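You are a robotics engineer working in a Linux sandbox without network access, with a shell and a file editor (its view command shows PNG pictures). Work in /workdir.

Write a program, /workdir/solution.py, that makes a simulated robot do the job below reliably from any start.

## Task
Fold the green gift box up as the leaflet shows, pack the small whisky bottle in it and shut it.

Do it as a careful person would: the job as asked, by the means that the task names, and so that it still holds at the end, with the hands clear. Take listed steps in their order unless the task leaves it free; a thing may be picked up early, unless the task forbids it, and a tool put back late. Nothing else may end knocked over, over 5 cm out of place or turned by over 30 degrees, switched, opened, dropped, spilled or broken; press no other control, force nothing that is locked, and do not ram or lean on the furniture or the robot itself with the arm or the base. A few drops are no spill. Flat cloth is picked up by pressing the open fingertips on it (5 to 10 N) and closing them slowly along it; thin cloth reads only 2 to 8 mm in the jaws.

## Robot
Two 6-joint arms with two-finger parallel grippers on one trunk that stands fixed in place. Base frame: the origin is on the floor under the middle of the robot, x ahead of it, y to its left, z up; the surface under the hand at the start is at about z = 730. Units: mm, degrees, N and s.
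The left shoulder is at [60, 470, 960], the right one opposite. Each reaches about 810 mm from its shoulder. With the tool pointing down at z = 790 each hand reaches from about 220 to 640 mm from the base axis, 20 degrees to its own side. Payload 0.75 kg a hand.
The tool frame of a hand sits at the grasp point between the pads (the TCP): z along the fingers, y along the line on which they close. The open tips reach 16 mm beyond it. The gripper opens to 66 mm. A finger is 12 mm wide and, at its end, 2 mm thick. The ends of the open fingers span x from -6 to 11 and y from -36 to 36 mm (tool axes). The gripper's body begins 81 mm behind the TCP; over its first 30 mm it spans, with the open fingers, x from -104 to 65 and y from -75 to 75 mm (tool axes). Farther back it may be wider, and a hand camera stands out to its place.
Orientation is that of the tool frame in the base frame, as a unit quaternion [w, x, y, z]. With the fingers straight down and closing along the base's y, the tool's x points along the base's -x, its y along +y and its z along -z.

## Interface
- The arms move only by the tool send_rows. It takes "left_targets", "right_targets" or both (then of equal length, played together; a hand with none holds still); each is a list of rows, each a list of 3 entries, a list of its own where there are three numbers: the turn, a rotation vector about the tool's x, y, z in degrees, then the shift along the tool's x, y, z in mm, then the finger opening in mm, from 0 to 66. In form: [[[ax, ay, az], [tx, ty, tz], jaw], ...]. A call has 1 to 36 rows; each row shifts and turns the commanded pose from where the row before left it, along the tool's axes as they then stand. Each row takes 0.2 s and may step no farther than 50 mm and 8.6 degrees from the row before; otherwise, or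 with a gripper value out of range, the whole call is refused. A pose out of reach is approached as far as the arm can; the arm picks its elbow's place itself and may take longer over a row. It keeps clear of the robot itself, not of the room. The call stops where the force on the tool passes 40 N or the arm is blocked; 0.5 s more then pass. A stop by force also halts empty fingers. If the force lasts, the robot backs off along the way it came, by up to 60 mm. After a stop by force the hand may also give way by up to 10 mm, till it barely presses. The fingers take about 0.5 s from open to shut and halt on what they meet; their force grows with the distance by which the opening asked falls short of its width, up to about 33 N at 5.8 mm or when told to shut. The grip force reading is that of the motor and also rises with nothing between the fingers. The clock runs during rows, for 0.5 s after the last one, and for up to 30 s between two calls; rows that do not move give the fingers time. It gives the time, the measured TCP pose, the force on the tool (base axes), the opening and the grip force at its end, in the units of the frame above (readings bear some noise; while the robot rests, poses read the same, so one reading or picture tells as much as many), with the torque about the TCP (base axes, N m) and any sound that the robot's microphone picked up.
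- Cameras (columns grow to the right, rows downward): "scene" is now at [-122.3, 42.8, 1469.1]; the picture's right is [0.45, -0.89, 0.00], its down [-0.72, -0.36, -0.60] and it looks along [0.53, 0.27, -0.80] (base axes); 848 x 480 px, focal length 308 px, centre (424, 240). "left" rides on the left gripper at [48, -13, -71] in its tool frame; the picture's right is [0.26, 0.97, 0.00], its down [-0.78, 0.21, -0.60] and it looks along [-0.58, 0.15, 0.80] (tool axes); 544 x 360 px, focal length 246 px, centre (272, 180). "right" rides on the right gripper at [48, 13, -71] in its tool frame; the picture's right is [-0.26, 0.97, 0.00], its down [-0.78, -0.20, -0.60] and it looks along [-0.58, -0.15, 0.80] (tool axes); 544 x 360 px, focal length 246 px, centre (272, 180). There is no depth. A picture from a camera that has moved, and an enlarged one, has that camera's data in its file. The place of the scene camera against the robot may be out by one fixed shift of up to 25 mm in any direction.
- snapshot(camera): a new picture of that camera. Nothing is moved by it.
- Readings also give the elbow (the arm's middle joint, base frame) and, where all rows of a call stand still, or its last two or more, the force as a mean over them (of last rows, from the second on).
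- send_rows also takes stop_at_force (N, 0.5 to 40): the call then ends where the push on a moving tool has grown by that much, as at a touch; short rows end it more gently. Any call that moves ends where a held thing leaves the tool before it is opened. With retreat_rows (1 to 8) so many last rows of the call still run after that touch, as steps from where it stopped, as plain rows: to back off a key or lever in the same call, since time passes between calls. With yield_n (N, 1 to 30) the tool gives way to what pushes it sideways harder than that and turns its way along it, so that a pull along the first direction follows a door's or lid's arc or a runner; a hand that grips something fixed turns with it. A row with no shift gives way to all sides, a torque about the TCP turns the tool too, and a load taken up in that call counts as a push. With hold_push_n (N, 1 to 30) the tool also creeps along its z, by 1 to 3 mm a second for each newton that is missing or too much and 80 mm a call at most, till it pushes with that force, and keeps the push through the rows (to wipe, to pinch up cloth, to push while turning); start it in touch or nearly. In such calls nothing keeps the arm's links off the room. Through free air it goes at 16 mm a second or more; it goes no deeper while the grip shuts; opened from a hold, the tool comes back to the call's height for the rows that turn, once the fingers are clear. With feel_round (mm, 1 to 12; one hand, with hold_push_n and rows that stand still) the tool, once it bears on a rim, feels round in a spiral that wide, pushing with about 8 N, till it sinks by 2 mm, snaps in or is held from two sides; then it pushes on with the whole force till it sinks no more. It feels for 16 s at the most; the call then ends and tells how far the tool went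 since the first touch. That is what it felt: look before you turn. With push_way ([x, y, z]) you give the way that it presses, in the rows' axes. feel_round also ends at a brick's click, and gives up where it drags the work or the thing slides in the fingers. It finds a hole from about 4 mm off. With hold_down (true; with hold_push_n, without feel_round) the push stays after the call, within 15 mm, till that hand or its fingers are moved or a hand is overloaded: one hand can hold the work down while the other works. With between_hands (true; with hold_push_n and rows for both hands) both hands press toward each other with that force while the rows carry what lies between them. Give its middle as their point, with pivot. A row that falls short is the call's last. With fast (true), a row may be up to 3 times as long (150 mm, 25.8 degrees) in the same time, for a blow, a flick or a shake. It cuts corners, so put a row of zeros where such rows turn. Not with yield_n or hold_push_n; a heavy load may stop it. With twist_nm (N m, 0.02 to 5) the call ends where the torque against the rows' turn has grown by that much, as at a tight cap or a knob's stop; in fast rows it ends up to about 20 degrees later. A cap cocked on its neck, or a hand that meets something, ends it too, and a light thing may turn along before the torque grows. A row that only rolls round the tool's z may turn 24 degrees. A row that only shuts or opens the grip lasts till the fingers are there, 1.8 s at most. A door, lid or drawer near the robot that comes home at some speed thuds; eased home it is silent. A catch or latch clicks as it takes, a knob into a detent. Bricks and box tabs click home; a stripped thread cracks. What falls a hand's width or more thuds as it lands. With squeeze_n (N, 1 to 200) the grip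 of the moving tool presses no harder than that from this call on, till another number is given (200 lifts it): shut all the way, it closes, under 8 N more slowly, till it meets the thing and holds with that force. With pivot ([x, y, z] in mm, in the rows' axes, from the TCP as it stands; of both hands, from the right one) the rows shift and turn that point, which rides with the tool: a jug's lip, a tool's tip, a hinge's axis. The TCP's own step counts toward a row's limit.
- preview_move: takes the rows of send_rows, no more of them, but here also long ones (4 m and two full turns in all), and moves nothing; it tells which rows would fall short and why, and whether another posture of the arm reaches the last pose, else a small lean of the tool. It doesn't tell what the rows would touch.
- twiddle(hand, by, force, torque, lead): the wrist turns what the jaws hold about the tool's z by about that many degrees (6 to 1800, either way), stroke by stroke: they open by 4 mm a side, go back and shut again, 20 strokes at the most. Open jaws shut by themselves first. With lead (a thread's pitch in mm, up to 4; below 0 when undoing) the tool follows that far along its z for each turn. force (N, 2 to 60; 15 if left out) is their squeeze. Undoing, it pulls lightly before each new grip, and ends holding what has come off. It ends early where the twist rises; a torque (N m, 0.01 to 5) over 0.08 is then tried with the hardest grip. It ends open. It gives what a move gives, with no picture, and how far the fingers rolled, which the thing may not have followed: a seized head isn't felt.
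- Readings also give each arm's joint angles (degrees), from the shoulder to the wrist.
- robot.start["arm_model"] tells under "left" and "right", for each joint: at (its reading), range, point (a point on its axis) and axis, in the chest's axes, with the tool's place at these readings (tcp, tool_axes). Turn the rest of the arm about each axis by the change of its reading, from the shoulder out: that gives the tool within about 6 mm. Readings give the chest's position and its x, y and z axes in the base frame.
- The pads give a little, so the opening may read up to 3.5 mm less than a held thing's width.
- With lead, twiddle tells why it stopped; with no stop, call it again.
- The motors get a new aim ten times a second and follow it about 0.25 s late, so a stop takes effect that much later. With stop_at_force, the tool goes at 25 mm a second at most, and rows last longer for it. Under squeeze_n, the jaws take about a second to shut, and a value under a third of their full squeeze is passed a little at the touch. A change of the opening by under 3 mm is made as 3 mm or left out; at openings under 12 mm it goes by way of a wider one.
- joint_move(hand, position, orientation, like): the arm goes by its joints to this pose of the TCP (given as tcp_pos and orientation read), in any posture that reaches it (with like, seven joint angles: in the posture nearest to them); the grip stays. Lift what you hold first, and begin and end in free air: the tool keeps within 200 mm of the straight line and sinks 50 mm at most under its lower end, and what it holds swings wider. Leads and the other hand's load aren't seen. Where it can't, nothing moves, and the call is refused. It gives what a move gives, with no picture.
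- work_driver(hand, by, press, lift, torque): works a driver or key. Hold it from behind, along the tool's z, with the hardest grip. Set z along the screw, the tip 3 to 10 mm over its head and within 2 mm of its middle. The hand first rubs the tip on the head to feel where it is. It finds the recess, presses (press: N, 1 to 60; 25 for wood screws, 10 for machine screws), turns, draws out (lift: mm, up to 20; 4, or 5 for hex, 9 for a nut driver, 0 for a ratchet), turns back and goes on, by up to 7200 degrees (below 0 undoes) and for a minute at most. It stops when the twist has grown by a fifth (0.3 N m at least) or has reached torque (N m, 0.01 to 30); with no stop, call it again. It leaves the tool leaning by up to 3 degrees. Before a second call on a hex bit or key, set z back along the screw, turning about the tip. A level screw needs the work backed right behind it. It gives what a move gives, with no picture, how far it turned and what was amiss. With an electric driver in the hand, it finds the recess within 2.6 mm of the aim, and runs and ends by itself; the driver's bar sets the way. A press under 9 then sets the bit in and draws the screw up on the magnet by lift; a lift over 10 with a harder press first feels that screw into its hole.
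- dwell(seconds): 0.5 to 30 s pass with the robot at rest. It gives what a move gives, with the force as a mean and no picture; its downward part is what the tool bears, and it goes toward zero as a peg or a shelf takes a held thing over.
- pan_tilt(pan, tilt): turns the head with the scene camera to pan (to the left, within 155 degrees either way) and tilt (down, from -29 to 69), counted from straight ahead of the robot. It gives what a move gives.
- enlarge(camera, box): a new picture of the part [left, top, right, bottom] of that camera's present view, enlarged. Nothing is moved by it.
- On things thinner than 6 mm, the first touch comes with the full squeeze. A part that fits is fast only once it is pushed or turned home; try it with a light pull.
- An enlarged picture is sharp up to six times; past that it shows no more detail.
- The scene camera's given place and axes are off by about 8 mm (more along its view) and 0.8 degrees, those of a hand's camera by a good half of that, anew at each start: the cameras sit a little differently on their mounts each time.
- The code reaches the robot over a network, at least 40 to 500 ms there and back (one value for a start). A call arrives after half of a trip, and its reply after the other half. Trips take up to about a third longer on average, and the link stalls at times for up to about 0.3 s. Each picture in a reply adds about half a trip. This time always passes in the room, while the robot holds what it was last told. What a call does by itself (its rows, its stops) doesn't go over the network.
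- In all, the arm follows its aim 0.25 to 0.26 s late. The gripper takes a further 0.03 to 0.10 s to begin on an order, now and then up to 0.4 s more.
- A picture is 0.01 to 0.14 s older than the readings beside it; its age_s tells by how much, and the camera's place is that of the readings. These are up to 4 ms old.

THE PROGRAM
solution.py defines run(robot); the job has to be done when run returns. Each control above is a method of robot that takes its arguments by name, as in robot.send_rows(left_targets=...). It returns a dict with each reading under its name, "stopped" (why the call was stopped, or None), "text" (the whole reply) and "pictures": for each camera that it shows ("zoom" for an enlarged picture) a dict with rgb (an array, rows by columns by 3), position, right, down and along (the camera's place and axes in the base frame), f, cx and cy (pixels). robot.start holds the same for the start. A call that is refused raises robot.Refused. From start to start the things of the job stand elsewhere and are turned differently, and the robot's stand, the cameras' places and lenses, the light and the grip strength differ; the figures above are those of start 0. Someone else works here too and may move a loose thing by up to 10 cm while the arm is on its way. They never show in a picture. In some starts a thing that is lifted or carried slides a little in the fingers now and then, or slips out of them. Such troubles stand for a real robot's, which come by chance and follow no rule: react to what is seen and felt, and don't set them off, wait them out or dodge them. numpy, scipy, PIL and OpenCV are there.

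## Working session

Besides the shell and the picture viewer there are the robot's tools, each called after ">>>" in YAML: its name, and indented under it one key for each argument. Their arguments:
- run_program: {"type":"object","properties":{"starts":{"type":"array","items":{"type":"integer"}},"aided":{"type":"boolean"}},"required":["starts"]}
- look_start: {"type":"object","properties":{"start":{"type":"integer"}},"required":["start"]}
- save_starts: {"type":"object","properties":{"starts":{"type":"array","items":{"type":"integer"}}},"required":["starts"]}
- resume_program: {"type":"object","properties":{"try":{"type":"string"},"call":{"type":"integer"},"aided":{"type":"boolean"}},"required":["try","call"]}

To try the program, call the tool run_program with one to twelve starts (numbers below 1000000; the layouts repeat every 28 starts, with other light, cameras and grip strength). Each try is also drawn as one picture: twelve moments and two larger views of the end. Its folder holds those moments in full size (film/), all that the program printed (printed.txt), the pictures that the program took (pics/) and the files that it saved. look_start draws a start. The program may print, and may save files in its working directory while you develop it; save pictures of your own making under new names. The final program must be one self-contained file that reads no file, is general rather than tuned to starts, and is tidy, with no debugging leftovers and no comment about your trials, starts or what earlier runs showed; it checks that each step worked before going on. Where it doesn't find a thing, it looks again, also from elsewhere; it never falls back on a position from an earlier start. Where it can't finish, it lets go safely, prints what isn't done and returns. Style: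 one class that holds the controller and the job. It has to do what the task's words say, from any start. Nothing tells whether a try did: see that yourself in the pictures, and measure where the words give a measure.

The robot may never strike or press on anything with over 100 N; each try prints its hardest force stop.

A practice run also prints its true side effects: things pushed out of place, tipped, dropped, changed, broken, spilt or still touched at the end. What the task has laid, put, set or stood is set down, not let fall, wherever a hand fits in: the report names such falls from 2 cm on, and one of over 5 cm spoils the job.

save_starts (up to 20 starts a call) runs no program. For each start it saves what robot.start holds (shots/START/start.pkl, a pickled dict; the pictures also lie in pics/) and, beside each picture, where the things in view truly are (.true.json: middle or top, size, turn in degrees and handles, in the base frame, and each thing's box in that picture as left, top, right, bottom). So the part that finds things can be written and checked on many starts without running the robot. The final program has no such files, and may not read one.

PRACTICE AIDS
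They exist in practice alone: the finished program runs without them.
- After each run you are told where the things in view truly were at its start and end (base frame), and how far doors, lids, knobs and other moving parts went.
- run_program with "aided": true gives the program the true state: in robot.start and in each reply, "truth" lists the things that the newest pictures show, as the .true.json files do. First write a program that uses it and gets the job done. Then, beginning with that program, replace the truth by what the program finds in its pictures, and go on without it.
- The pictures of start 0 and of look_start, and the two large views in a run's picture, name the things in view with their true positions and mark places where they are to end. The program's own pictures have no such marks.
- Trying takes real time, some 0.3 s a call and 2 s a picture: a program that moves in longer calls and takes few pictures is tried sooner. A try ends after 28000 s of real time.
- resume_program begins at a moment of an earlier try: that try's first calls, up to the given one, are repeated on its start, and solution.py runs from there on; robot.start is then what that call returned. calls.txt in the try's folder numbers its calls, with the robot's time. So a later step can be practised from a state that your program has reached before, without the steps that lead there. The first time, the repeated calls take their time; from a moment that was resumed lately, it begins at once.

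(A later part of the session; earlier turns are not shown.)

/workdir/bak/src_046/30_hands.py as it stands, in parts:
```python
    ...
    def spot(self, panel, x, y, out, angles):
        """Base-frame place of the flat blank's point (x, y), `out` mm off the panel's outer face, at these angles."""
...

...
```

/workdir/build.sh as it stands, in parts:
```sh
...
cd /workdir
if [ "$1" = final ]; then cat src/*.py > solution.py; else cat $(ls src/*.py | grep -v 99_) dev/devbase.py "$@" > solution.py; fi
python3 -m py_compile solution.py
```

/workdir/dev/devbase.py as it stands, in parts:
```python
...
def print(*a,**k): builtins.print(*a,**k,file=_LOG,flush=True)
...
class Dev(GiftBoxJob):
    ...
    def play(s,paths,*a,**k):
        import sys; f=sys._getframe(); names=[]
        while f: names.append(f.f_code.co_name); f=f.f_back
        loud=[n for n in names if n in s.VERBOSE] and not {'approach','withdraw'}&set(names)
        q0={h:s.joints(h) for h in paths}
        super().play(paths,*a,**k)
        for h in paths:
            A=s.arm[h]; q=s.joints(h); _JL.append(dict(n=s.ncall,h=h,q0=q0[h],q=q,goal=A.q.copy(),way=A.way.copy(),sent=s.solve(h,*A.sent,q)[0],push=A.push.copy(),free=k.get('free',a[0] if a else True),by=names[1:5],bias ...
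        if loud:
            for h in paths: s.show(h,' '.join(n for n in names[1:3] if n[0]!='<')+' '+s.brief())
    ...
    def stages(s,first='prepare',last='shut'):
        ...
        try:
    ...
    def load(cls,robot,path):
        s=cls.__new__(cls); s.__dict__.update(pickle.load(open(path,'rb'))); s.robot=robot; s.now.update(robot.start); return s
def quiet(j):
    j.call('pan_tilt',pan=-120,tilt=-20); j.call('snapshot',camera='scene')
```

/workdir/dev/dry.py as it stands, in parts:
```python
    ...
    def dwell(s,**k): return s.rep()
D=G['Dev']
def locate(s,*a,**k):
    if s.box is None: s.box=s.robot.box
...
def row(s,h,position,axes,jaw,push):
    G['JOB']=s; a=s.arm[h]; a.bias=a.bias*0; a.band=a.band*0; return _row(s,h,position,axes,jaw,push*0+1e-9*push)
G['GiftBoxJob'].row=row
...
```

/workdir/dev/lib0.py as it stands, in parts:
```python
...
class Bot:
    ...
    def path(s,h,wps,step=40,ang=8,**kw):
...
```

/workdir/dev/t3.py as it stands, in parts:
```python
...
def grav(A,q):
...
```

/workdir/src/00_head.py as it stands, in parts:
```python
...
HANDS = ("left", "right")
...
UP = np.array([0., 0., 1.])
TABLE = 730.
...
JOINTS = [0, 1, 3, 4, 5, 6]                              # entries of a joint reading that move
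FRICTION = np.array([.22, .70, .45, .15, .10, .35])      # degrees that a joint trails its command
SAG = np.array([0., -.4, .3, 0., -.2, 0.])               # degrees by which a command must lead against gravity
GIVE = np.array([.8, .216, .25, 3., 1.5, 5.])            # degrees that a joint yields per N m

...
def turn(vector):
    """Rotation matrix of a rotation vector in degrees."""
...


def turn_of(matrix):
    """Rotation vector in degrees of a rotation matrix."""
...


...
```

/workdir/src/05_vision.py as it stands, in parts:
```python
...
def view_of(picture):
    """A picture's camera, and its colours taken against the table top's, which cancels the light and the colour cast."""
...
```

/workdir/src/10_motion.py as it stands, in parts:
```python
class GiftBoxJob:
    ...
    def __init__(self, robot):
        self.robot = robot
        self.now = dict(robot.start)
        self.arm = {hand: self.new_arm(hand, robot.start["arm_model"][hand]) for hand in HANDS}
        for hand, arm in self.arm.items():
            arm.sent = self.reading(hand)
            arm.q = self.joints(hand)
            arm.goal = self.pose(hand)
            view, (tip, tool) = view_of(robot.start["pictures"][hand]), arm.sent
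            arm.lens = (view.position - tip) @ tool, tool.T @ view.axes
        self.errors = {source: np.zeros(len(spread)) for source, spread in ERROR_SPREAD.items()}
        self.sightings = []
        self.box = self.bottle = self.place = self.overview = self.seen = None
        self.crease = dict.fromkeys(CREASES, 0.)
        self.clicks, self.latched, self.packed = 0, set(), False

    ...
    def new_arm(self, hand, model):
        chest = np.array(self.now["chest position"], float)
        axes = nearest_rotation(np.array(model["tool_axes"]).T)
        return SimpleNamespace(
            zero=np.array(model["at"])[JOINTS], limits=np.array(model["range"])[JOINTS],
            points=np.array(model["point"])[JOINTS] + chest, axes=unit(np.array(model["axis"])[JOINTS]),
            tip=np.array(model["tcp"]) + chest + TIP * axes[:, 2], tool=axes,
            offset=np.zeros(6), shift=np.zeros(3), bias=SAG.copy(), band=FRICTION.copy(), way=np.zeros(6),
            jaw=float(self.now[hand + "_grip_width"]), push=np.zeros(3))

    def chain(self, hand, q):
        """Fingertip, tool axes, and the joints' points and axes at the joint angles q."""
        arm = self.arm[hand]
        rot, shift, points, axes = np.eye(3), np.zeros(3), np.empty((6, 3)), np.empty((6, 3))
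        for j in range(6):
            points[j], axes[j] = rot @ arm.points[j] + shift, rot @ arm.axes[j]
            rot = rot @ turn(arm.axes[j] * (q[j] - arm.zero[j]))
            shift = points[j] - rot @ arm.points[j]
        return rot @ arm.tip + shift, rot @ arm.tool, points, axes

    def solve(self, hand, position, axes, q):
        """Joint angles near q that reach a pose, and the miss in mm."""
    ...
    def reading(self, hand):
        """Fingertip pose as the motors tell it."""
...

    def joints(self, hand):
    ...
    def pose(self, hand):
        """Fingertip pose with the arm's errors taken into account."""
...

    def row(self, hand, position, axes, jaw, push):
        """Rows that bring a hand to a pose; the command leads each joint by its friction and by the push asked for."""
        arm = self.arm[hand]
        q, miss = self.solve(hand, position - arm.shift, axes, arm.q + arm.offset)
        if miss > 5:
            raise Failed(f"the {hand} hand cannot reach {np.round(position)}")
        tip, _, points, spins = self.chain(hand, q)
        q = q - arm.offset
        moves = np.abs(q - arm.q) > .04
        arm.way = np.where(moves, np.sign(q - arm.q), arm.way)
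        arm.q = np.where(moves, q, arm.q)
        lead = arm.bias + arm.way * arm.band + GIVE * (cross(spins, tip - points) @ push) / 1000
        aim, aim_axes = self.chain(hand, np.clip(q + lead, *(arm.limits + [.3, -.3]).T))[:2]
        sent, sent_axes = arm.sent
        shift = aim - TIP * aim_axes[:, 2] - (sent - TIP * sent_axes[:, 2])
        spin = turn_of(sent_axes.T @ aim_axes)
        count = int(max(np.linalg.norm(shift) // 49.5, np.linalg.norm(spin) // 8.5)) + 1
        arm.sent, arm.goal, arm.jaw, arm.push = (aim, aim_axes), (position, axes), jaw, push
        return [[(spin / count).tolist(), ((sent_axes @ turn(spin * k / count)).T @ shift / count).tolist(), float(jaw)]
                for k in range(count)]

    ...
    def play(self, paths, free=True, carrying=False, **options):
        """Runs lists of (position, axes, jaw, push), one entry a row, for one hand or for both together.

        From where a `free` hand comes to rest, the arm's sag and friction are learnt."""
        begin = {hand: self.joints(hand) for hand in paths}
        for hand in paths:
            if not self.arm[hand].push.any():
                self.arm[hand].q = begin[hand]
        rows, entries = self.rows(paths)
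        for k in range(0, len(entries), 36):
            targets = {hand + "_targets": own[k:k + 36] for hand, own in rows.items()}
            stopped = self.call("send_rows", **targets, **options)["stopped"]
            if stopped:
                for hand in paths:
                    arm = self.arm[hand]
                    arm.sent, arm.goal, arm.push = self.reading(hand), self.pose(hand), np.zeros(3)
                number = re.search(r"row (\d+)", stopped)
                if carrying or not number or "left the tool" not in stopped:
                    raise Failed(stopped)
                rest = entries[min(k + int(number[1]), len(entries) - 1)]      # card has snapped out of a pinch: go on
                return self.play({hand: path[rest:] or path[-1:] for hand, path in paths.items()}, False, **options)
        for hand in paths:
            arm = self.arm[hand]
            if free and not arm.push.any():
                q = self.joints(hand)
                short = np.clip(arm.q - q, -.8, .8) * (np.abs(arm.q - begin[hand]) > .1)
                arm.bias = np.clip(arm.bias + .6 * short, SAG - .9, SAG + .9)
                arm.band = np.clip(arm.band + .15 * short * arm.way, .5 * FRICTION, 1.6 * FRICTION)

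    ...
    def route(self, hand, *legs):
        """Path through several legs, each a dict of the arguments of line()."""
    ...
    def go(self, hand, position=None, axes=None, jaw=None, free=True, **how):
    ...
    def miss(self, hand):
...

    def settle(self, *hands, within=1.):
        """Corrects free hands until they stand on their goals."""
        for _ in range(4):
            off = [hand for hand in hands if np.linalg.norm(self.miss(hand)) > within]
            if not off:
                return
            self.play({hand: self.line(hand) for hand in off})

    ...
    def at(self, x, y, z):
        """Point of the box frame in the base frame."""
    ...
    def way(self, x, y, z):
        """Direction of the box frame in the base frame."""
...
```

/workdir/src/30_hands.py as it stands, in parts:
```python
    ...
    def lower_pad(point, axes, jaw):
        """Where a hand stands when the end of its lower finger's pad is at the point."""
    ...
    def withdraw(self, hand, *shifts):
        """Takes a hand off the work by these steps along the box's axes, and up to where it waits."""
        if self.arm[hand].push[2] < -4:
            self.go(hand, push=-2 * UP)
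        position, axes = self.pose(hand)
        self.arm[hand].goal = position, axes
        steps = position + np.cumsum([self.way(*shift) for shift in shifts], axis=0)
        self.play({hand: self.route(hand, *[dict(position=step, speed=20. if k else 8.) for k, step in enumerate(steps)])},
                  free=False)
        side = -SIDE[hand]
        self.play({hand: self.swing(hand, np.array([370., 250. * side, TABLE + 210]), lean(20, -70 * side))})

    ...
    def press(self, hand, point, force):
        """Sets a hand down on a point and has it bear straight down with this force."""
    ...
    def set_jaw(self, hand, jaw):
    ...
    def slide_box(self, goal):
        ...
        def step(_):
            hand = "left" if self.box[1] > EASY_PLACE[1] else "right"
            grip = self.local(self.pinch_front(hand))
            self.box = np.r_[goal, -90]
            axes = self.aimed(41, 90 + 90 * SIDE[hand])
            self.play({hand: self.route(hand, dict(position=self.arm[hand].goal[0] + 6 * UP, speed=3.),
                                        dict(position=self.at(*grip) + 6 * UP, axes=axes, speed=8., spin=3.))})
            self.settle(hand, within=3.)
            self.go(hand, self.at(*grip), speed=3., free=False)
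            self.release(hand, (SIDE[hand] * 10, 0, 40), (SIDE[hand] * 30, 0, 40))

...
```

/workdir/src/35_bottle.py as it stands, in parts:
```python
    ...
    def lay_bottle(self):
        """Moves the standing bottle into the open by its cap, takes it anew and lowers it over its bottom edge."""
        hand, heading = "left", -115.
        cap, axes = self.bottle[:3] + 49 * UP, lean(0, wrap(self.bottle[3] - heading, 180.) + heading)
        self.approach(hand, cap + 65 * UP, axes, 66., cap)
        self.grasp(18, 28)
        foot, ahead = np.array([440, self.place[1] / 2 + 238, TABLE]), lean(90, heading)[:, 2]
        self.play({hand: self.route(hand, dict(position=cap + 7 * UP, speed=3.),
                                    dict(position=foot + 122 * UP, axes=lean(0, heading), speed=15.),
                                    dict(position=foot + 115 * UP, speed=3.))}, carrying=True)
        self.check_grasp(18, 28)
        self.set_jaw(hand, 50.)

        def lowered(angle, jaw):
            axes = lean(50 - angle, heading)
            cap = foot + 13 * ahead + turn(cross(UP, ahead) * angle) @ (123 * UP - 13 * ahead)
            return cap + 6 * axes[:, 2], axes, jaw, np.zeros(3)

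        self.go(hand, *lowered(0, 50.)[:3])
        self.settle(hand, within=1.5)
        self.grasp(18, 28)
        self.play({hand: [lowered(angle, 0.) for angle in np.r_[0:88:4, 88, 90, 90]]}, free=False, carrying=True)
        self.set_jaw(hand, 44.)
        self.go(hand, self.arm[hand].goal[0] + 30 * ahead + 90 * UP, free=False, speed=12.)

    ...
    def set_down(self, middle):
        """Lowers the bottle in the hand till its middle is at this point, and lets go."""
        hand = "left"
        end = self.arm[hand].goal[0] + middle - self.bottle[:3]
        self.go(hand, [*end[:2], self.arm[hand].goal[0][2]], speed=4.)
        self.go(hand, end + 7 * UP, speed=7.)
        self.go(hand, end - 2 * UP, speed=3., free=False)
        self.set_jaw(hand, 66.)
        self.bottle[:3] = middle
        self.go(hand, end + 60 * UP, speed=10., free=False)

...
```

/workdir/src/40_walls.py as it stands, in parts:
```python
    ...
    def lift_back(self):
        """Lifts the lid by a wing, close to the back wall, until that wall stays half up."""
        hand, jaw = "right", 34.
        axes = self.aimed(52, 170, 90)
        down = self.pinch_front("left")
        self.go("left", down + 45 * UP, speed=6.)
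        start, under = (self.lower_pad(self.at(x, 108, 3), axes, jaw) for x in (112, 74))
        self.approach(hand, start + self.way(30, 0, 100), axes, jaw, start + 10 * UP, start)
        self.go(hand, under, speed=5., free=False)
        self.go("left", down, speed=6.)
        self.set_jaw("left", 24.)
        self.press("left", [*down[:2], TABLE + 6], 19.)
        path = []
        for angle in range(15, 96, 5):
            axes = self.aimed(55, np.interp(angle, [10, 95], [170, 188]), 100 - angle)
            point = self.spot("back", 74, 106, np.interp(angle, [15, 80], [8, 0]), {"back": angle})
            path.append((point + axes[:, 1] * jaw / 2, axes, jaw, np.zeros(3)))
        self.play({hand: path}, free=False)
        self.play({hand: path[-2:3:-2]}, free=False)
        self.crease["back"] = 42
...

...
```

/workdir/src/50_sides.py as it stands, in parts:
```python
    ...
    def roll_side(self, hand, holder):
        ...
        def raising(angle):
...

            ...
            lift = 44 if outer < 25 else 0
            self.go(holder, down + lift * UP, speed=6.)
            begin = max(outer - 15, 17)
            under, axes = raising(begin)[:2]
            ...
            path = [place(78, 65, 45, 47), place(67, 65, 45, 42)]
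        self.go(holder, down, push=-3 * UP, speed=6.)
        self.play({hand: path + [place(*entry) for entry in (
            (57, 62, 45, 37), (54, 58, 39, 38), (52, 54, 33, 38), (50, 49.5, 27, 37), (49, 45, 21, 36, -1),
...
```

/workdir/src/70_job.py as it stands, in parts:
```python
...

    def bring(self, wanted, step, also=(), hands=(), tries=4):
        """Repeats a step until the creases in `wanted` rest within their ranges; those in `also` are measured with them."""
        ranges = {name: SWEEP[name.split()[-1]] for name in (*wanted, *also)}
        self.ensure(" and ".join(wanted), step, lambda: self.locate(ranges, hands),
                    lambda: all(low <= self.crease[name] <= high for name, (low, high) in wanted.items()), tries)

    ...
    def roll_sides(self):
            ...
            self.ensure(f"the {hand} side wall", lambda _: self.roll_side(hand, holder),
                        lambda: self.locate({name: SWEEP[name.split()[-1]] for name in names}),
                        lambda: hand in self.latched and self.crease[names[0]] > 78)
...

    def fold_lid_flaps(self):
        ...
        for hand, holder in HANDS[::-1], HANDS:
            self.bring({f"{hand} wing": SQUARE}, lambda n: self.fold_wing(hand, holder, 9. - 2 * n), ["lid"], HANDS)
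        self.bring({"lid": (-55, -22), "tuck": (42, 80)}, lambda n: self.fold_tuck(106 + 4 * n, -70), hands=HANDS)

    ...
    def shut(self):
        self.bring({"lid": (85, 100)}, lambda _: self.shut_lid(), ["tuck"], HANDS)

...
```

```bash
cd /workdir && cat > dev/fr.py <<'E'
import pickle,numpy as np,os,sys
np.set_printoptions(precision=2,suppress=True,linewidth=220,sign=' ',floatmode='fixed')
G={'__name__':'x'}; exec(''.join(open(f'/workdir/src/{f}').read() for f in sorted(os.listdir('/workdir/src')) if f<'99'),G)
cross=G['cross']; UP=G['UP']
for run in ('050_start9','050_start26','050_start4'):
  rec,arm=pickle.load(open(f'/workdir/runs/{run}/rec.pkl','rb')); J=G['GiftBoxJob'].__new__(G['GiftBoxJob']); J.arm=arm
  for h in('left','right'):
    R=[r for r in rec if r['h']==h and r['tag']=='rand']
    lead=np.array([r['cmd']-r['q'] for r in R]); way=np.array([r['way'] for r in R]); lev=[]; grav=[]; err=[]
    for r in R:
        tip,tool,pts,sp=J.chain(h,r['q']); lev.append(np.radians(cross(sp,tip-pts))); err.append(tip-J.chain(h,r['goal'])[0])
        grav.append(cross(sp,tip-100*tool[:,2]-pts)@UP/1000)
    lev=np.array(lev); grav=np.array(grav)
    print(run,h,'achieved rms',np.sqrt((np.array(err)**2).mean(0)))
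    for name in 'AB':
        res=[];co=[]
        for j in range(6):
            X=np.c_[np.ones(len(R)),way[:,j]]
            if name=='B': X=np.c_[X,grav[:,j]]
            c=np.linalg.solve(X.T@X+1e-3*np.eye(X.shape[1]),X.T@lead[:,j]); res.append(lead[:,j]-X@c); co.append(c)
        res=np.array(res).T; e=np.einsum('nj,njk->nk',res,lev)
        print('  ',name,'res',res.std(0),'tip',np.sqrt((e**2).mean(0)),*np.array(co).T)
E
python3 dev/fr.py
```

```text
050_start9 left achieved rms [ 0.65  1.03  1.41]
   A res [ 0.09  0.23  0.27  0.22  0.22  0.26] tip [ 0.59  0.79  0.99] [ 0.10 -0.30  0.20  0.05 -0.25  0.27] [ 0.32  0.48  0.37  0.13  0.09  0.42]
   B res [ 0.09  0.15  0.27  0.21  0.21  0.26] tip [ 0.62  0.78  1.07] [ 0.10  1.00 -0.10 -0.07 -0.26  0.27] [ 0.32  0.58  0.37  0.08  0.09  0.42] [ 0.00  3.08 -1.00  3.17 -1.57  0.04]
050_start9 right achieved rms [ 1.14  0.76  1.83]
   A res [ 0.10  0.21  0.17  0.19  0.17  0.23] tip [ 0.82  0.56  1.41] [ 0.17 -0.12 -0.20 -0.72 -0.20  0.41] [ 0.26  0.52  0.45  0.06  0.08  0.32]
   B res [ 0.10  0.16  0.17  0.19  0.17  0.23] tip [ 0.77  0.56  1.08] [ 0.17  0.94 -0.12 -0.72 -0.22  0.41] [ 0.26  0.57  0.45  0.06  0.09  0.32] [ 0.00  2.51  0.26  0.13 -2.08  0.01]
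050_start26 left achieved rms [ 1.05  1.00  1.44]
   A res [ 0.13  0.25  0.33  0.26  0.24  0.29] tip [ 1.03  0.64  1.17] [ 0.12 -0.28  0.12 -0.42 -0.34  0.19] [ 0.33  0.46  0.38  0.08  0.09  0.39]
   B res [ 0.13  0.15  0.32  0.26  0.24  0.29] tip [ 1.04  0.66  1.45] [ 0.12  1.16 -0.53 -0.47 -0.34  0.19] [ 0.33  0.57  0.39  0.06  0.09  0.39] [ 0.00  3.42 -2.13  1.35 -0.25  0.01]
050_start26 right achieved rms [ 0.87  0.85  1.43]
   A res [ 0.13  0.21  0.24  0.26  0.22  0.36] tip [ 0.63  0.82  1.09] [-0.06 -0.32  0.11 -0.03 -0.03 -0.19] [ 0.33  0.52  0.34  0.03 -0.01  0.24]
   B res [ 0.13  0.12  0.24  0.25  0.18  0.36] tip [ 0.72  0.93  0.88] [-0.06  1.01 -0.48  0.10  0.05 -0.19] [ 0.33  0.59  0.34  0.08 -0.04  0.24] [ 0.00  3.11 -1.93 -4.04  8.27 -0.01]
050_start4 left achieved rms [ 1.34  0.96  1.62]
   A res [ 0.13  0.22  0.18  0.36  0.25  0.41] tip [ 0.99  0.77  1.34] [ 0.13 -0.16 -0.21 -0.66  0.00  0.48] [ 0.36  0.53  0.52  0.02  0.16  0.44]
   B res [ 0.13  0.19  0.18  0.35  0.23  0.41] tip [ 0.96  0.77  1.30] [ 0.13  0.54 -0.15 -0.84 -0.04  0.48] [ 0.36  0.58  0.52 -0.05  0.15  0.44] [ 0.00  1.68  0.19  4.74 -5.14  0.06]
050_start4 right achieved rms [ 0.74  0.82  1.74]
   A res [ 0.11  0.22  0.24  0.22  0.26  0.23] tip [ 0.58  0.59  1.58] [ 0.06 -0.24 -0.18 -0.16 -0.03 -0.01] [ 0.29  0.52  0.29  0.09 -0.02  0.25]
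   B res [ 0.11  0.16  0.24  0.22  0.26  0.23] tip [ 0.56  0.59  1.07] [ 0.06  0.97 -0.30 -0.13 -0.05 -0.01] [ 0.29  0.57  0.29  0.10 -0.01  0.25] [ 0.00  2.84 -0.39 -0.94 -2.90  0.00]
```

```bash
cd /workdir && cat > dev/fr2.py <<'E'
import pickle,numpy as np,os,sys
np.set_printoptions(precision=2,suppress=True,linewidth=220,sign=' ',floatmode='fixed')
G={'__name__':'x'}; exec(''.join(open(f'/workdir/src/{f}').read() for f in sorted(os.listdir('/workdir/src')) if f<'99'),G)
cross=G['cross']; UP=G['UP']
for run in ('050_start9','050_start26','050_start4'):
  rec,arm=pickle.load(open(f'/workdir/runs/{run}/rec.pkl','rb')); J=G['GiftBoxJob'].__new__(G['GiftBoxJob']); J.arm=arm
  for h in('left','right'):
    R=[r for r in rec if r['h']==h and r['tag']=='rand']; A=[];b=[];W=[]; p0=arm[h].tip
    for r in R:
        tip,tool,pts,sp=J.chain(h,r['q']); Jm=np.c_[np.radians(cross(sp,tip-pts)),sp].T   # mm,deg per deg
        Gm=np.eye(6); Gm[:3,3:]=np.radians(cross(np.eye(3),tip-p0)).T
        g=cross(sp,tip-100*tool[:,2]-pts)@UP/1000
        A.append(np.c_[Gm,Jm*r['way'],(Jm*g)[:,[1,2]],Jm[:,[1,2]]]); b.append(Jm@(r['cmd']-r['q']))
    A=np.array(A);b=np.array(b); w=np.array([1,1,1,4,4,4.])
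    for name,cols in (('G+band',list(range(12))),('+grav',list(range(14))),('+bias12',list(range(16)))):
        X=(A*w[:,None]).reshape(-1,16)[:,cols]; c=np.linalg.solve(X.T@X+1e-3*np.eye(len(cols)),X.T@(b*w).ravel()); res=b-A[:,:,cols]@c
        print(run[4:],h[0],name.ljust(8),res.std(0),'G',c[:6],'band',c[6:12],c[12:])
E
python3 dev/fr2.py
```

```text
start9 l G+band   [ 0.59  0.53  1.00  0.20  0.22  0.19] G [-0.89 -0.55  1.25 -0.17 -0.17  0.24] band [ 0.35  0.53  0.45  0.11  0.13  0.40] []
start9 l +grav    [ 0.54  0.52  0.81  0.15  0.16  0.19] G [-0.93 -0.56 -5.20  0.32  0.74  0.25] band [ 0.35  0.57  0.43  0.16  0.12  0.38] [ 1.89  0.64]
start9 l +bias12  [ 0.53  0.52  0.80  0.15  0.16  0.19] G [-1.67 -0.16 -4.18  0.28  0.65  0.24] band [ 0.34  0.58  0.44  0.16  0.12  0.38] [ 2.32 -0.70  0.44 -0.57]
start9 r G+band   [ 0.45  0.58  1.13  0.19  0.22  0.16] G [ 2.24 -0.37 -0.82 -0.35 -0.67 -0.07] band [ 0.26  0.54  0.47  0.05  0.03  0.33] []
start9 r +grav    [ 0.43  0.56  0.80  0.14  0.18  0.16] G [ 1.24 -0.95 -7.97 -0.89  0.23 -0.07] band [ 0.27  0.56  0.43  0.08  0.02  0.32] [ 2.22  0.23]
start9 r +bias12  [ 0.40  0.56  0.78  0.13  0.18  0.16] G [ 0.49 -1.38 -6.42 -0.81  0.09 -0.07] band [ 0.26  0.57  0.44  0.07  0.03  0.32] [ 2.77 -1.54  0.60 -0.74]
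start26 l G+band   [ 0.86  0.63  0.95  0.22  0.22  0.15] G [-0.03 -0.02  0.28  0.19 -0.56  0.04] band [ 0.34  0.50  0.44  0.05  0.08  0.40] []
start26 l +grav    [ 0.80  0.54  0.93  0.19  0.17  0.15] G [-0.31  0.10 -5.60  0.63  0.26  0.04] band [ 0.34  0.52  0.43  0.10  0.07  0.39] [ 1.52  0.88]
start26 l +bias12  [ 0.78  0.56  0.93  0.18  0.17  0.15] G [-1.29  0.63 -3.87  0.54  0.09  0.04] band [ 0.33  0.53  0.44  0.09  0.07  0.39] [ 2.02 -0.17  0.60 -0.51]
start26 r G+band   [ 0.53  0.83  1.06  0.22  0.22  0.17] G [-0.14 -0.89  1.54  0.13 -0.28  0.15] band [ 0.35  0.56  0.41  0.04  0.05  0.28] []
start26 r +grav    [ 0.55  0.80  0.77  0.15  0.15  0.17] G [ 0.62 -0.42 -4.89 -0.42  0.66  0.15] band [ 0.35  0.59  0.38  0.07  0.03  0.28] [ 2.34  0.17]
start26 r +bias12  [ 0.55  0.81  0.76  0.15  0.15  0.17] G [ 0.11 -0.72 -4.08 -0.37  0.57  0.15] band [ 0.34  0.60  0.38  0.07  0.03  0.28] [ 2.62 -0.55  0.32 -0.32]
start4 l G+band   [ 0.74  0.60  1.02  0.19  0.23  0.18] G [ 0.66  0.08  0.56  0.36 -0.40  0.08] band [ 0.37  0.53  0.50  0.09  0.09  0.35] []
start4 l +grav    [ 0.72  0.53  0.95  0.17  0.16  0.18] G [ 0.01  0.41 -5.80  0.81  0.43  0.08] band [ 0.36  0.56  0.49  0.14  0.08  0.33] [ 1.56  0.83]
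start4 l +bias12  [ 0.71  0.53  0.95  0.17  0.16  0.18] G [-0.60  0.73 -4.72  0.76  0.33  0.08] band [ 0.35  0.56  0.50  0.14  0.09  0.33] [ 1.92 -0.08  0.39 -0.41]
start4 r G+band   [ 0.50  0.52  1.43  0.24  0.25  0.16] G [ 0.26  0.15  2.17  0.09 -0.47  0.10] band [ 0.32  0.56  0.33  0.06  0.01  0.25] []
start4 r +grav    [ 0.51  0.55  1.02  0.17  0.17  0.15] G [ 1.39  0.85 -5.30 -0.55  0.61  0.10] band [ 0.32  0.59  0.28  0.10 -0.00  0.24] [ 2.73  0.14]
start4 r +bias12  [ 0.52  0.54  1.01  0.17  0.17  0.15] G [ 0.47  0.31 -3.96 -0.47  0.47  0.10] band [ 0.32  0.60  0.29  0.10  0.01  0.24] [ 3.23 -1.36  0.55 -0.64]
```

```bash
cd /workdir && cp -r src bak/src_050 && python3 - <<'E'
import re
p='src/00_head.py'; s=open(p).read()
s=s.replace('''FRICTION = np.array([.22, .70, .45, .15, .10, .35])      # degrees that a joint trails its command
SAG = np.array([0., -.4, .3, 0., -.2, 0.])               # degrees by which a command must lead against gravity
''','''FRICTION = np.array([.32, .56, .42, .10, .06, .33])      # degrees that a joint trails its command
SAG = np.array([0., 2., .5, 0., 0., 0.])                 # degrees that a joint sags per m of the hand's lever
''')
s=s.replace('''        for hand, arm in self.arm.items():
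            arm.sent = self.reading(hand)
            arm.q = self.joints(hand)
            arm.goal = self.pose(hand)
            view, (tip, tool) = view_of(robot.start["pictures"][hand]), arm.sent
''','''        for hand, arm in self.arm.items():
            arm.q, arm.goal = self.joints(hand), self.pose(hand)
            arm.sent = self.command(hand, arm.q)
            view, (tip, tool) = view_of(robot.start["pictures"][hand]), self.reading(hand)
''')
open(p,'w').write(s)
p='src/10_motion.py'; s=open(p).read()
s=s.replace("bias=SAG.copy(), band=FRICTION.copy(), way=np.zeros(6),","way=np.zeros(6), doubt=2.,")
s=s.replace('''    def row(self, hand, position, axes, jaw, push):
        """Rows that bring a hand to a pose; the command leads each joint by its friction and by the push asked for."""
''','''    def command(self, hand, q, push=np.zeros(3)):
        """Pose to command for the joint angles q: it leads each joint by its friction, its sag and the push asked for."""
        arm = self.arm[hand]
        tip, tool, points, spins = self.chain(hand, q)
        loads = SAG * cross(spins, tip - 100 * tool[:, 2] - points)[:, 2] + GIVE * (cross(spins, tip - points) @ push)
        return self.chain(hand, np.clip(q + arm.way * FRICTION + loads / 1000, *(arm.limits + [.3, -.3]).T))[:2]

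    def learn(self, hand):
        """The robot does not tell the pose that it was last commanded; where a free hand has come to rest shows it."""
        arm = self.arm[hand]
        (sent, sent_axes), (seen, seen_axes) = arm.sent, self.command(hand, self.joints(hand))
        gain = arm.doubt / (arm.doubt + 1) * min(1, (2 + 5 * arm.doubt) / np.linalg.norm(seen - sent + 1e-6))
        arm.sent = sent + gain * (seen - sent), turn(gain * turn_of(seen_axes @ sent_axes.T)) @ sent_axes
        arm.doubt = (1 - gain) * arm.doubt + .08

    def row(self, hand, position, axes, jaw, push):
        """Rows that bring a hand to a pose."""
''')
s=s.replace('''        tip, _, points, spins = self.chain(hand, q)
        q = q - arm.offset
''','''        q = q - arm.offset
''')
s=s.replace('''        lead = arm.bias + arm.way * arm.band + GIVE * (cross(spins, tip - points) @ push) / 1000
        aim, aim_axes = self.chain(hand, np.clip(q + lead, *(arm.limits + [.3, -.3]).T))[:2]
        sent, sent_axes = arm.sent
''','''        (aim, aim_axes), (sent, sent_axes) = self.command(hand, q, push), arm.sent
''')
s=s.replace('''one entry a row, for one hand or for both together.

        From where a `free` hand comes to rest, the arm's sag and friction are learnt."""
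        begin = {hand: self.joints(hand) for hand in paths}
        for hand in paths:
            if not self.arm[hand].push.any():
                self.arm[hand].q = begin[hand]
''','''one entry a row, for one hand or for both together.

        A `free` hand ends touching nothing."""
        for hand in paths:
            if not self.arm[hand].push.any():
                self.arm[hand].q = self.joints(hand)
''')
s=s.replace("arm.sent, arm.goal, arm.push = self.reading(hand), self.pose(hand), np.zeros(3)","arm.sent, arm.goal, arm.push, arm.doubt = self.reading(hand), self.pose(hand), np.zeros(3), 9.")
s=s.replace('''            arm = self.arm[hand]
            if free and not arm.push.any():
                q = self.joints(hand)
                short = np.clip(arm.q - q, -.8, .8) * (np.abs(arm.q - begin[hand]) > .1)
                arm.bias = np.clip(arm.bias + .6 * short, SAG - .9, SAG + .9)
                arm.band = np.clip(arm.band + .15 * short * arm.way, .5 * FRICTION, 1.6 * FRICTION)
''','''            if free and not carrying and not self.arm[hand].push.any():
                self.learn(hand)
''')
s=s.replace("def settle(self, *hands, within=1.):","def settle(self, *hands, within=1.2):")
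open(p,'w').write(s)
p='dev/devbase.py'; s=open(p).read()
s=s.replace("bias=A.bias.copy(),band=A.band.copy(),","miss=s.miss(h),doubt=A.doubt,")
s=s.replace("s.robot=robot; s.now.update(robot.start); return s","""s.robot=robot; s.now.update(robot.start)
        for h,A in s.arm.items():
            if not hasattr(A,'doubt'): A.doubt=5.; A.sent=s.command(h,s.joints(h))
        return s""")
open(p,'w').write(s)
p='dev/dry.py'; s=open(p).read()
s=s.replace("G['JOB']=s; a=s.arm[h]; a.bias=a.bias*0; a.band=a.band*0; return","G['JOB']=s; return")
s=s.replace("D=G['Dev']\n","D=G['Dev']; G['FRICTION']*=0; G['SAG']*=0; D.learn=lambda s,h:None\n")
open(p,'w').write(s)
E
grep -n "settle" src/*.py; cat dev/stubs.py; grep -rn "stopped" runs/04[6-9]*/log.txt | cut -c1-250 | head
```

```text
src/10_motion.py:226:    def settle(self, *hands, within=1.2):
src/30_hands.py:10:        """Swings a free hand to a pose, goes on through more points and settles on the last.
src/30_hands.py:21:        self.settle(hand)
src/30_hands.py:133:            self.settle(hand, within=3.)
src/35_bottle.py:32:        self.settle(hand, within=1.5)
src/35_bottle.py:49:        self.settle(hand)
src/40_walls.py:12:                self.settle(hand, within=2.)
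src/50_sides.py:15:        self.settle(hand)
def _fb(s):
    if s.bottle is None: b=s.robot.bottle; s.bottle=np.r_[b['centre'],b['yaw']+90,0]
    s.robot.bottle=None
    ax=G['lean'](0,-90); s.play({'left':s.swing('left',s.within_reach('left',np.r_[s.bottle[:2],925]+45*ax[:,0],ax),ax,66.)})
D.find_bottle=_fb; D.check_still=lambda s:None; D.check_grasp=lambda s,a,b:None
_lay=D.lay_bottle
def _l(s): _lay(s); s.bottle=np.r_[np.array([440,s.place[1]+225,745])+79*G['lean'](90,-115)[:,2],-115,90]
D.lay_bottle=_l
G['work_spot']=lambda v,b:np.array(eval(os.environ.get('SPOT','392,15')),float)
G['fit_bottle']=lambda v,p:(1,p)
runs/048_start9/log.txt:72:  !! stopped 220 stopped in row 5 (left hand): the force on the tool passed its limit at 40 N (the readings are from after the stop); the commanded pose is now the measured one
runs/048_start9/log.txt:73:back: stopped in row 5 (left hand): the force on the tool passed its limit at 40 N (the readings are from after the stop); the commanded pose is now the measured one
```

```bash
cd /workdir && for r in runs/047_start* runs/048_start*; do echo $r; awk '/placing the blank/{f=1} /== front/{f=0} f' $r/log.txt | grep -v "^cal" | cut -c1-150 | grep -v "go press\|go hold" | head -24; done
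```

```text
runs/047_start26
runs/047_start4
#94 == placing the blank 0
#102 drag place_blank  r at [-44.1  93.6   4.3] miss [3.5 0.9 0.2] E [ -1.7   1.2 -10.6] w 12.4
#106 box [356.8 -48.8 -72.5] err [-3.5 -0.2  0.3] |  
#106 == placing the blank 1
#120 drag place_blank  l at [-81.6  86.4   4.9] miss [-2.9  4.2  0.7] E [  2.7  -0.2 -11.3] w 12.4
#120 drag place_blank  r at [69.7  8.6  4.1] miss [ 1.4 -1.   0. ] E [ -1.4   1.6 -10.8] w 12.4
#127 box [360.4 -31.3 -87.5] err [-3.6 -0.4  0.3] |  
#129 box [360.3 -31.4 -87.5] err [-3.  -0.3 -0. ] |  
#153 box [360.4 -31.4 -87.5] err [-3.  -0.4 -0. ] |  
END OK 154 t 306.3 {'ri': 0, 'rfe': 0, 'rt': 0, 'ro': 0, 'lw': 0, 'lbe': 0, 'li': 0, 'lt': 0, 'lo': 0, 'lid': 0, 'tuck': 0, 'back': 0, 'lfe': 0, 'rw':
runs/047_start9
#73 == placing the blank 0
#81 drag place_blank  r at [142.3 -20.5   4.4] miss [ 3.5 -5.6  0.2] E [-0.9  0.5 -8.9] w 12.7
#85 box [415.4  30.8  29.7] err [-4.9 -0.3 -0.2] |  
#85 == placing the blank 1
#99 drag place_blank  l at [75.  82.   5.6] miss [-0.4 -0.8  1.4] E [  0.2  -0.4 -10.5] w 12.7
#99 drag place_blank  r at [-71.1  -1.6   4.4] miss [-5.  -1.4  0.2] E [  5.8   3.3 -14.3] w 12.7
#109 box [426.9  15.3   4.1] err [-4.8  0.1 -0. ] |  (4 looks)
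#109 == placing the blank 2
#117 drag place_blank  l at [ 15.3 127.7   5.4] miss [ 1.3 -0.5  1.2] E [-0.3  0.1 -9.7] w 12.7
#117 drag place_blank  r at [-56.6 -23.3   4.2] miss [ 5.3 -6.1  0.1] E [  0.3   3.3 -11.2] w 13.0
#127 box [419.2  18.6 -14.3] err [-5.1  0.  -0.3] |  (4 looks)
#127 == placing the blank 3
#139 drag place_blank  l at [-20.7 129.6   5.9] miss [4.6 4.  1.7] E [ -0.7  -1.1 -10.3] w 12.4
#139 drag place_blank  r at [-43.2 -41.5   4.5] miss [-4.5 -3.6  0.4] E [  2.3   5.9 -14.1] w 12.7
#146 box [394.6  28.3 -36.4] err [-5.2  0.1 -0.2] |  
#146 == placing the blank 4
#154 drag place_blank  l at [-32.4 118.    5.4] miss [1.8 1.8 1.3] E [-0.4 -0.4 -9.7] w 12.4
#154 drag place_blank  r at [ -1.8 -49.1   4.2] miss [ 5.1 -3.6  0.1] E [ -1.7   5.4 -13.3] w 12.7
#161 box [373.4  45.4 -72. ] err [-5.1  0.  -0.1] |  
#161 == placing the blank 5
#169 drag place_blank  l at [-88.7  73.6   5.5] miss [-1.2  4.6  1.4] E [  1.1  -0.8 -10.7] w 12.7
#169 drag place_blank  r at [59.  -7.5  4.7] miss [ 0.4 -1.9  0.5] E [ -1.6   2.1 -11.3] w 12.4
#176 box [360.4  67.1 -89.7] err [-4.7 -0.2 -0.1] |  
#178 box [360.3  67.1 -89.7] err [-6.5 -0.2 -1. ] |  
runs/048_start26
#72 == placing the blank 0
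#76 drag place_blank  r at [  29.5 -104.9    5.1] miss [-3.2  4.   1. ] E [ -0.7  -2.4 -11.2] w 11.8
#80 box [ 443.9    3.  -182.5] err [ 1.1 -3.3 -0.1] |  
#80 == placing the blank 1
#91 drag place_blank  l at [ 68.5 -85.8   3.5] miss [ 3.8 -3.7 -0.6] E [ -3.6   4.7 -13.5] w 12.0
#91 drag place_blank  r at [-50.3 153.5   5.2] miss [-2.4  1.3  1.1] E [ 0.4 -0.4 -9.7] w 12.3
#101 box [ 442.2   19.2 -156.1] err [ 0.2 -3.5 -0.2] |  (4 looks)
#101 == placing the blank 2
#112 drag place_blank  l at [  56.2 -100.8    5.4] miss [ 6.7 -5.6  1.3] E [ -2.5   9.5 -18.5] w 12.3
#112 drag place_blank  r at [ 12.3 118.1   5.1] miss [-3.9  5.9  1. ] E [ 1.  -1.  -9.1] w 12.0
#119 box [ 399.2   -9.8 -105.1] err [ 1.  -3.4 -0. ] |  
#119 == placing the blank 3
#131 drag place_blank  l at [-121.6  -16.7    5.5] miss [-5.1 -0.8  1.3] E [  4.1   4.  -14.5] w 12.6
#131 drag place_blank  r at [104.7  76.    5. ] miss [-0.3 -0.7  0.9] E [ -0.7   0.5 -10.3] w 12.3
#138 box [393.8 -20.8 -94.5] err [ 0.8 -3.3 -0. ] |  
#138 == placing the blank 4
#147 drag place_blank  l at [-109.1   27.1    5.5] miss [-3.   1.6  1.4] E [  2.3   1.2 -11.8] w 12.3
#147 drag place_blank  r at [107.9  50.6   5. ] miss [ 0.5 -0.4  0.8] E [ -1.2   0.9 -10.8] w 12.3
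#154 box [392.  -24.7 -91.1] err [ 0.5 -3.2  0. ] |  
#156 box [392.  -24.6 -91.1] err [ 0.2 -3.4  0.1] |  
#181 box [392.  -24.6 -91.1] err [ 0.2 -3.4  0.1] |  
runs/048_start4
#77 == placing the blank 0
#85 drag place_blank  r at [-46.7  92.4   3.9] miss [ 1.  -0.3 -0.2] E [-0.6  0.6 -9.5] w 12.4
#89 box [356.8 -46.7 -72.6] err [-3.5 -0.2  0.2] |  
#89 == placing the blank 1
#103 drag place_blank  l at [-96.9  93.4   5.1] miss [0.7 1.8 0.9] E [-0.4 -0.4 -9.2] w 12.2
#103 drag place_blank  r at [120.1 -16.5   4.1] miss [ 2.2 -2.2 -0. ] E [ -2.5   3.1 -12.4] w 12.4
#110 box [362.7 -34.4 -86.4] err [-3.6 -0.4  0.3] |  
#110 == placing the blank 2
#120 drag place_blank  l at [-107.3   45.8    5.1] miss [-0.7 -0.5  0.9] E [  1.6   1.  -11.2] w 12.2
#120 drag place_blank  r at [108.8  23.8   4. ] miss [ 1.4 -2.3 -0.1] E [ -2.2   2.1 -11.5] w 12.4
#127 box [360.  -31.5 -89. ] err [-3.5 -0.3  0.3] |  
#129 box [360.  -31.5 -89. ] err [-2.2 -0.3 -0.3] |  
#153 box [360.  -31.4 -89. ] err [-2.2 -0.2 -0.3] |  
runs/048_start9
#74 == placing the blank 0
#79 drag place_blank  l at [137.9 -18.7   5.1] miss [-2.1 -1.5  1. ] E [ 0.4  0.6 -9.2] w 12.7
#83 box [407.6  22.9  29.7] err [-4.4  1.5 -0.1] |  
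#83 == placing the blank 1
#94 drag place_blank  l at [139.4 111.6   4.8] miss [5.  0.4 0.7] E [-1.2  0.2 -9. ] w 12.7
#94 drag place_blank  r at [-80.3  -5.3   4.8] miss [-7.7  5.   0.7] E [  5.6   1.5 -14.1] w 12.4
#101 box [383.7  24.9 -18.7] err [-4.8  1.4 -0.2] |  
#101 == placing the blank 2
#111 drag place_blank  l at [ 26.9 120.9   5.1] miss [1.9 1.5 0.9] E [-0.4 -0.3 -9.5] w 12.7
#111 drag place_blank  r at [-40.5 -83.4   4.8] miss [-4.4 -1.8  0.6] E [  1.4   3.8 -12.9] w 12.4
#118 box [356.3  55.  -77.7] err [-4.7  1.2 -0.4] |  
#118 == placing the blank 3
#125 drag place_blank  l at [-103.7   82.5    5. ] miss [-0.2  1.7  0.8] E [ 0.3 -0.3 -9.8] w 13.0
#125 drag place_blank  r at [127.    4.2   5. ] miss [ 2.8 -0.7  0.9] E [ -3.    2.6 -12.8] w 12.4
#132 box [362.4  64.1 -87.4] err [-4.6  1.  -0.1] |  
#134 box [362.4  64.1 -87.4] err [-4.2  1.1 -0. ] |  
#159 box [362.4  64.2 -87.4] err [-4.2  1.2 -0. ] |  
```

```bash
cd /workdir && python3 - <<'E'
def sub(p,*pairs):
    s=open(p).read()
    for a,b in zip(pairs[::2],pairs[1::2]):
        assert s.count(a)==1,(p,a,s.count(a)); s=s.replace(a,b)
    open(p,'w').write(s)
open('dev/sub.py','w').write('''def sub(p,*pairs):
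    p='/workdir/src/'+[f for f in __import__('os').listdir('/workdir/src') if f.startswith(p)][0] if p[0].isdigit() else p
    s=open(p).read()
    for a,b in zip(pairs[::2],pairs[1::2]):
        assert s.count(a)==1,(p,a,s.count(a)); s=s.replace(a,b)
    open(p,'w').write(s)
''')
sub('src/30_hands.py','''speed=8., spin=3.))})
            self.settle(hand, within=3.)
            self.go(hand, self.at(*grip), speed=3., free=False)
''','''speed=8., spin=3.),
                                        dict(position=self.at(*grip), speed=3.))}, free=False)
''')
sub('src/35_bottle.py','''carrying=True)
        self.settle(hand)
''','''carrying=True)
''','''self.go(hand, [*end[:2], self.arm[hand].goal[0][2]], speed=4.)
        self.go(hand, end + 7 * UP, speed=7.)
        self.go(hand, end - 2 * UP, speed=3., free=False)
''','''self.play({hand: self.route(hand, dict(position=[*end[:2], self.arm[hand].goal[0][2]], speed=4.),
                                    dict(position=end + 7 * UP, speed=7.), dict(position=end - UP, speed=3.))}, free=False)
''')
sub('src/50_sides.py','''free=False)
        self.settle(hand)
''','''free=False)
''','''            self.go(holder, down + lift * UP, speed=6.)
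''','''            self.go(holder, down + lift * UP, speed=6., free=False)
''','''        self.go(holder, down, push=-3 * UP, speed=6.)
''','''        self.go(holder, down, push=-3 * UP, speed=6.)
''')
sub('src/40_walls.py','''self.go("left", down + 45 * UP, speed=6.)
        start, under = (self.lower_pad(self.at(x, 108, 3), axes, jaw) for x in (112, 74))''','''self.go("left", down + 45 * UP, speed=6., free=False)
        start, under = (self.lower_pad(self.at(x, 110, 3), axes, jaw) for x in (114, 72))''',
'''        self.go("left", down, speed=6.)
        self.set_jaw("left", 24.)
        self.press("left", [*down[:2], TABLE + 6], 19.)
''','''        self.go("left", down, speed=6., free=False)
        self.set_jaw("left", 60.)
        self.go("left", down + self.way(0, 6, 4), turn(self.way(-4, 0, 0)) @ self.arm["left"].goal[1], free=False)
        self.press("left", [*(down + self.way(0, 6, 0))[:2], TABLE + 8], 19.)
''','''self.spot("back", 74, 106, np.interp(angle, [15, 80], [8, 0]), {"back": angle})
            path.append((point + axes[:, 1] * jaw / 2, axes, jaw, np.zeros(3)))
''','''self.spot("back", 72, 108, np.interp(angle, [15, 80], [8, 0]), {"back": angle})
            path.append((point + axes[:, 1] * jaw / 2, axes, jaw, self.way(-1, 0, 0)))
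''')
sub('src/70_job.py','''def bring(self, wanted, step, also=(), hands=(), tries=4):''','''def bring(self, wanted, step, also=(), tries=4):''',
'self.locate(ranges, hands),','self.locate(ranges, HANDS),',
'''9. - 2 * n), ["lid"], HANDS)''','''9. - 2 * n), ["lid"])''',''', -70), hands=HANDS)''',''', -70))''','''["tuck"], HANDS)''','''["tuck"])''',
'''for name in names}),''','''for name in names}, HANDS),''')
E
cat > dev/e35.py <<'E'
def run(robot):
    j=Dev(robot); j.VERBOSE=('fold_front','lift_back','bend_back','fold_ears','roll_side','fold_wing','fold_tuck','pack_bottle','shut_lid','slide_box'); j.stages()
E
./build.sh dev/e35.py && LIM=6 python3 dev/dry.py -q 9 26 4
```

```text
9 ok calls 307 time 730 {'box left': (-3, 'fold_wing', 235), 'tees right': (0, 'roll_side', 201), 'box right': (-3, 'fold_tuck', 272)}
26 ok calls 307 time 731 {'box left': (-3, 'fold_wing', 235), 'tees right': (0, 'roll_side', 201), 'box right': (-3, 'fold_tuck', 272)}
4 ok calls 295 time 706 {'box left': (-3, 'fold_wing', 223), 'tees right': (0, 'roll_side', 189), 'box right': (-3, 'fold_tuck', 260)}
```

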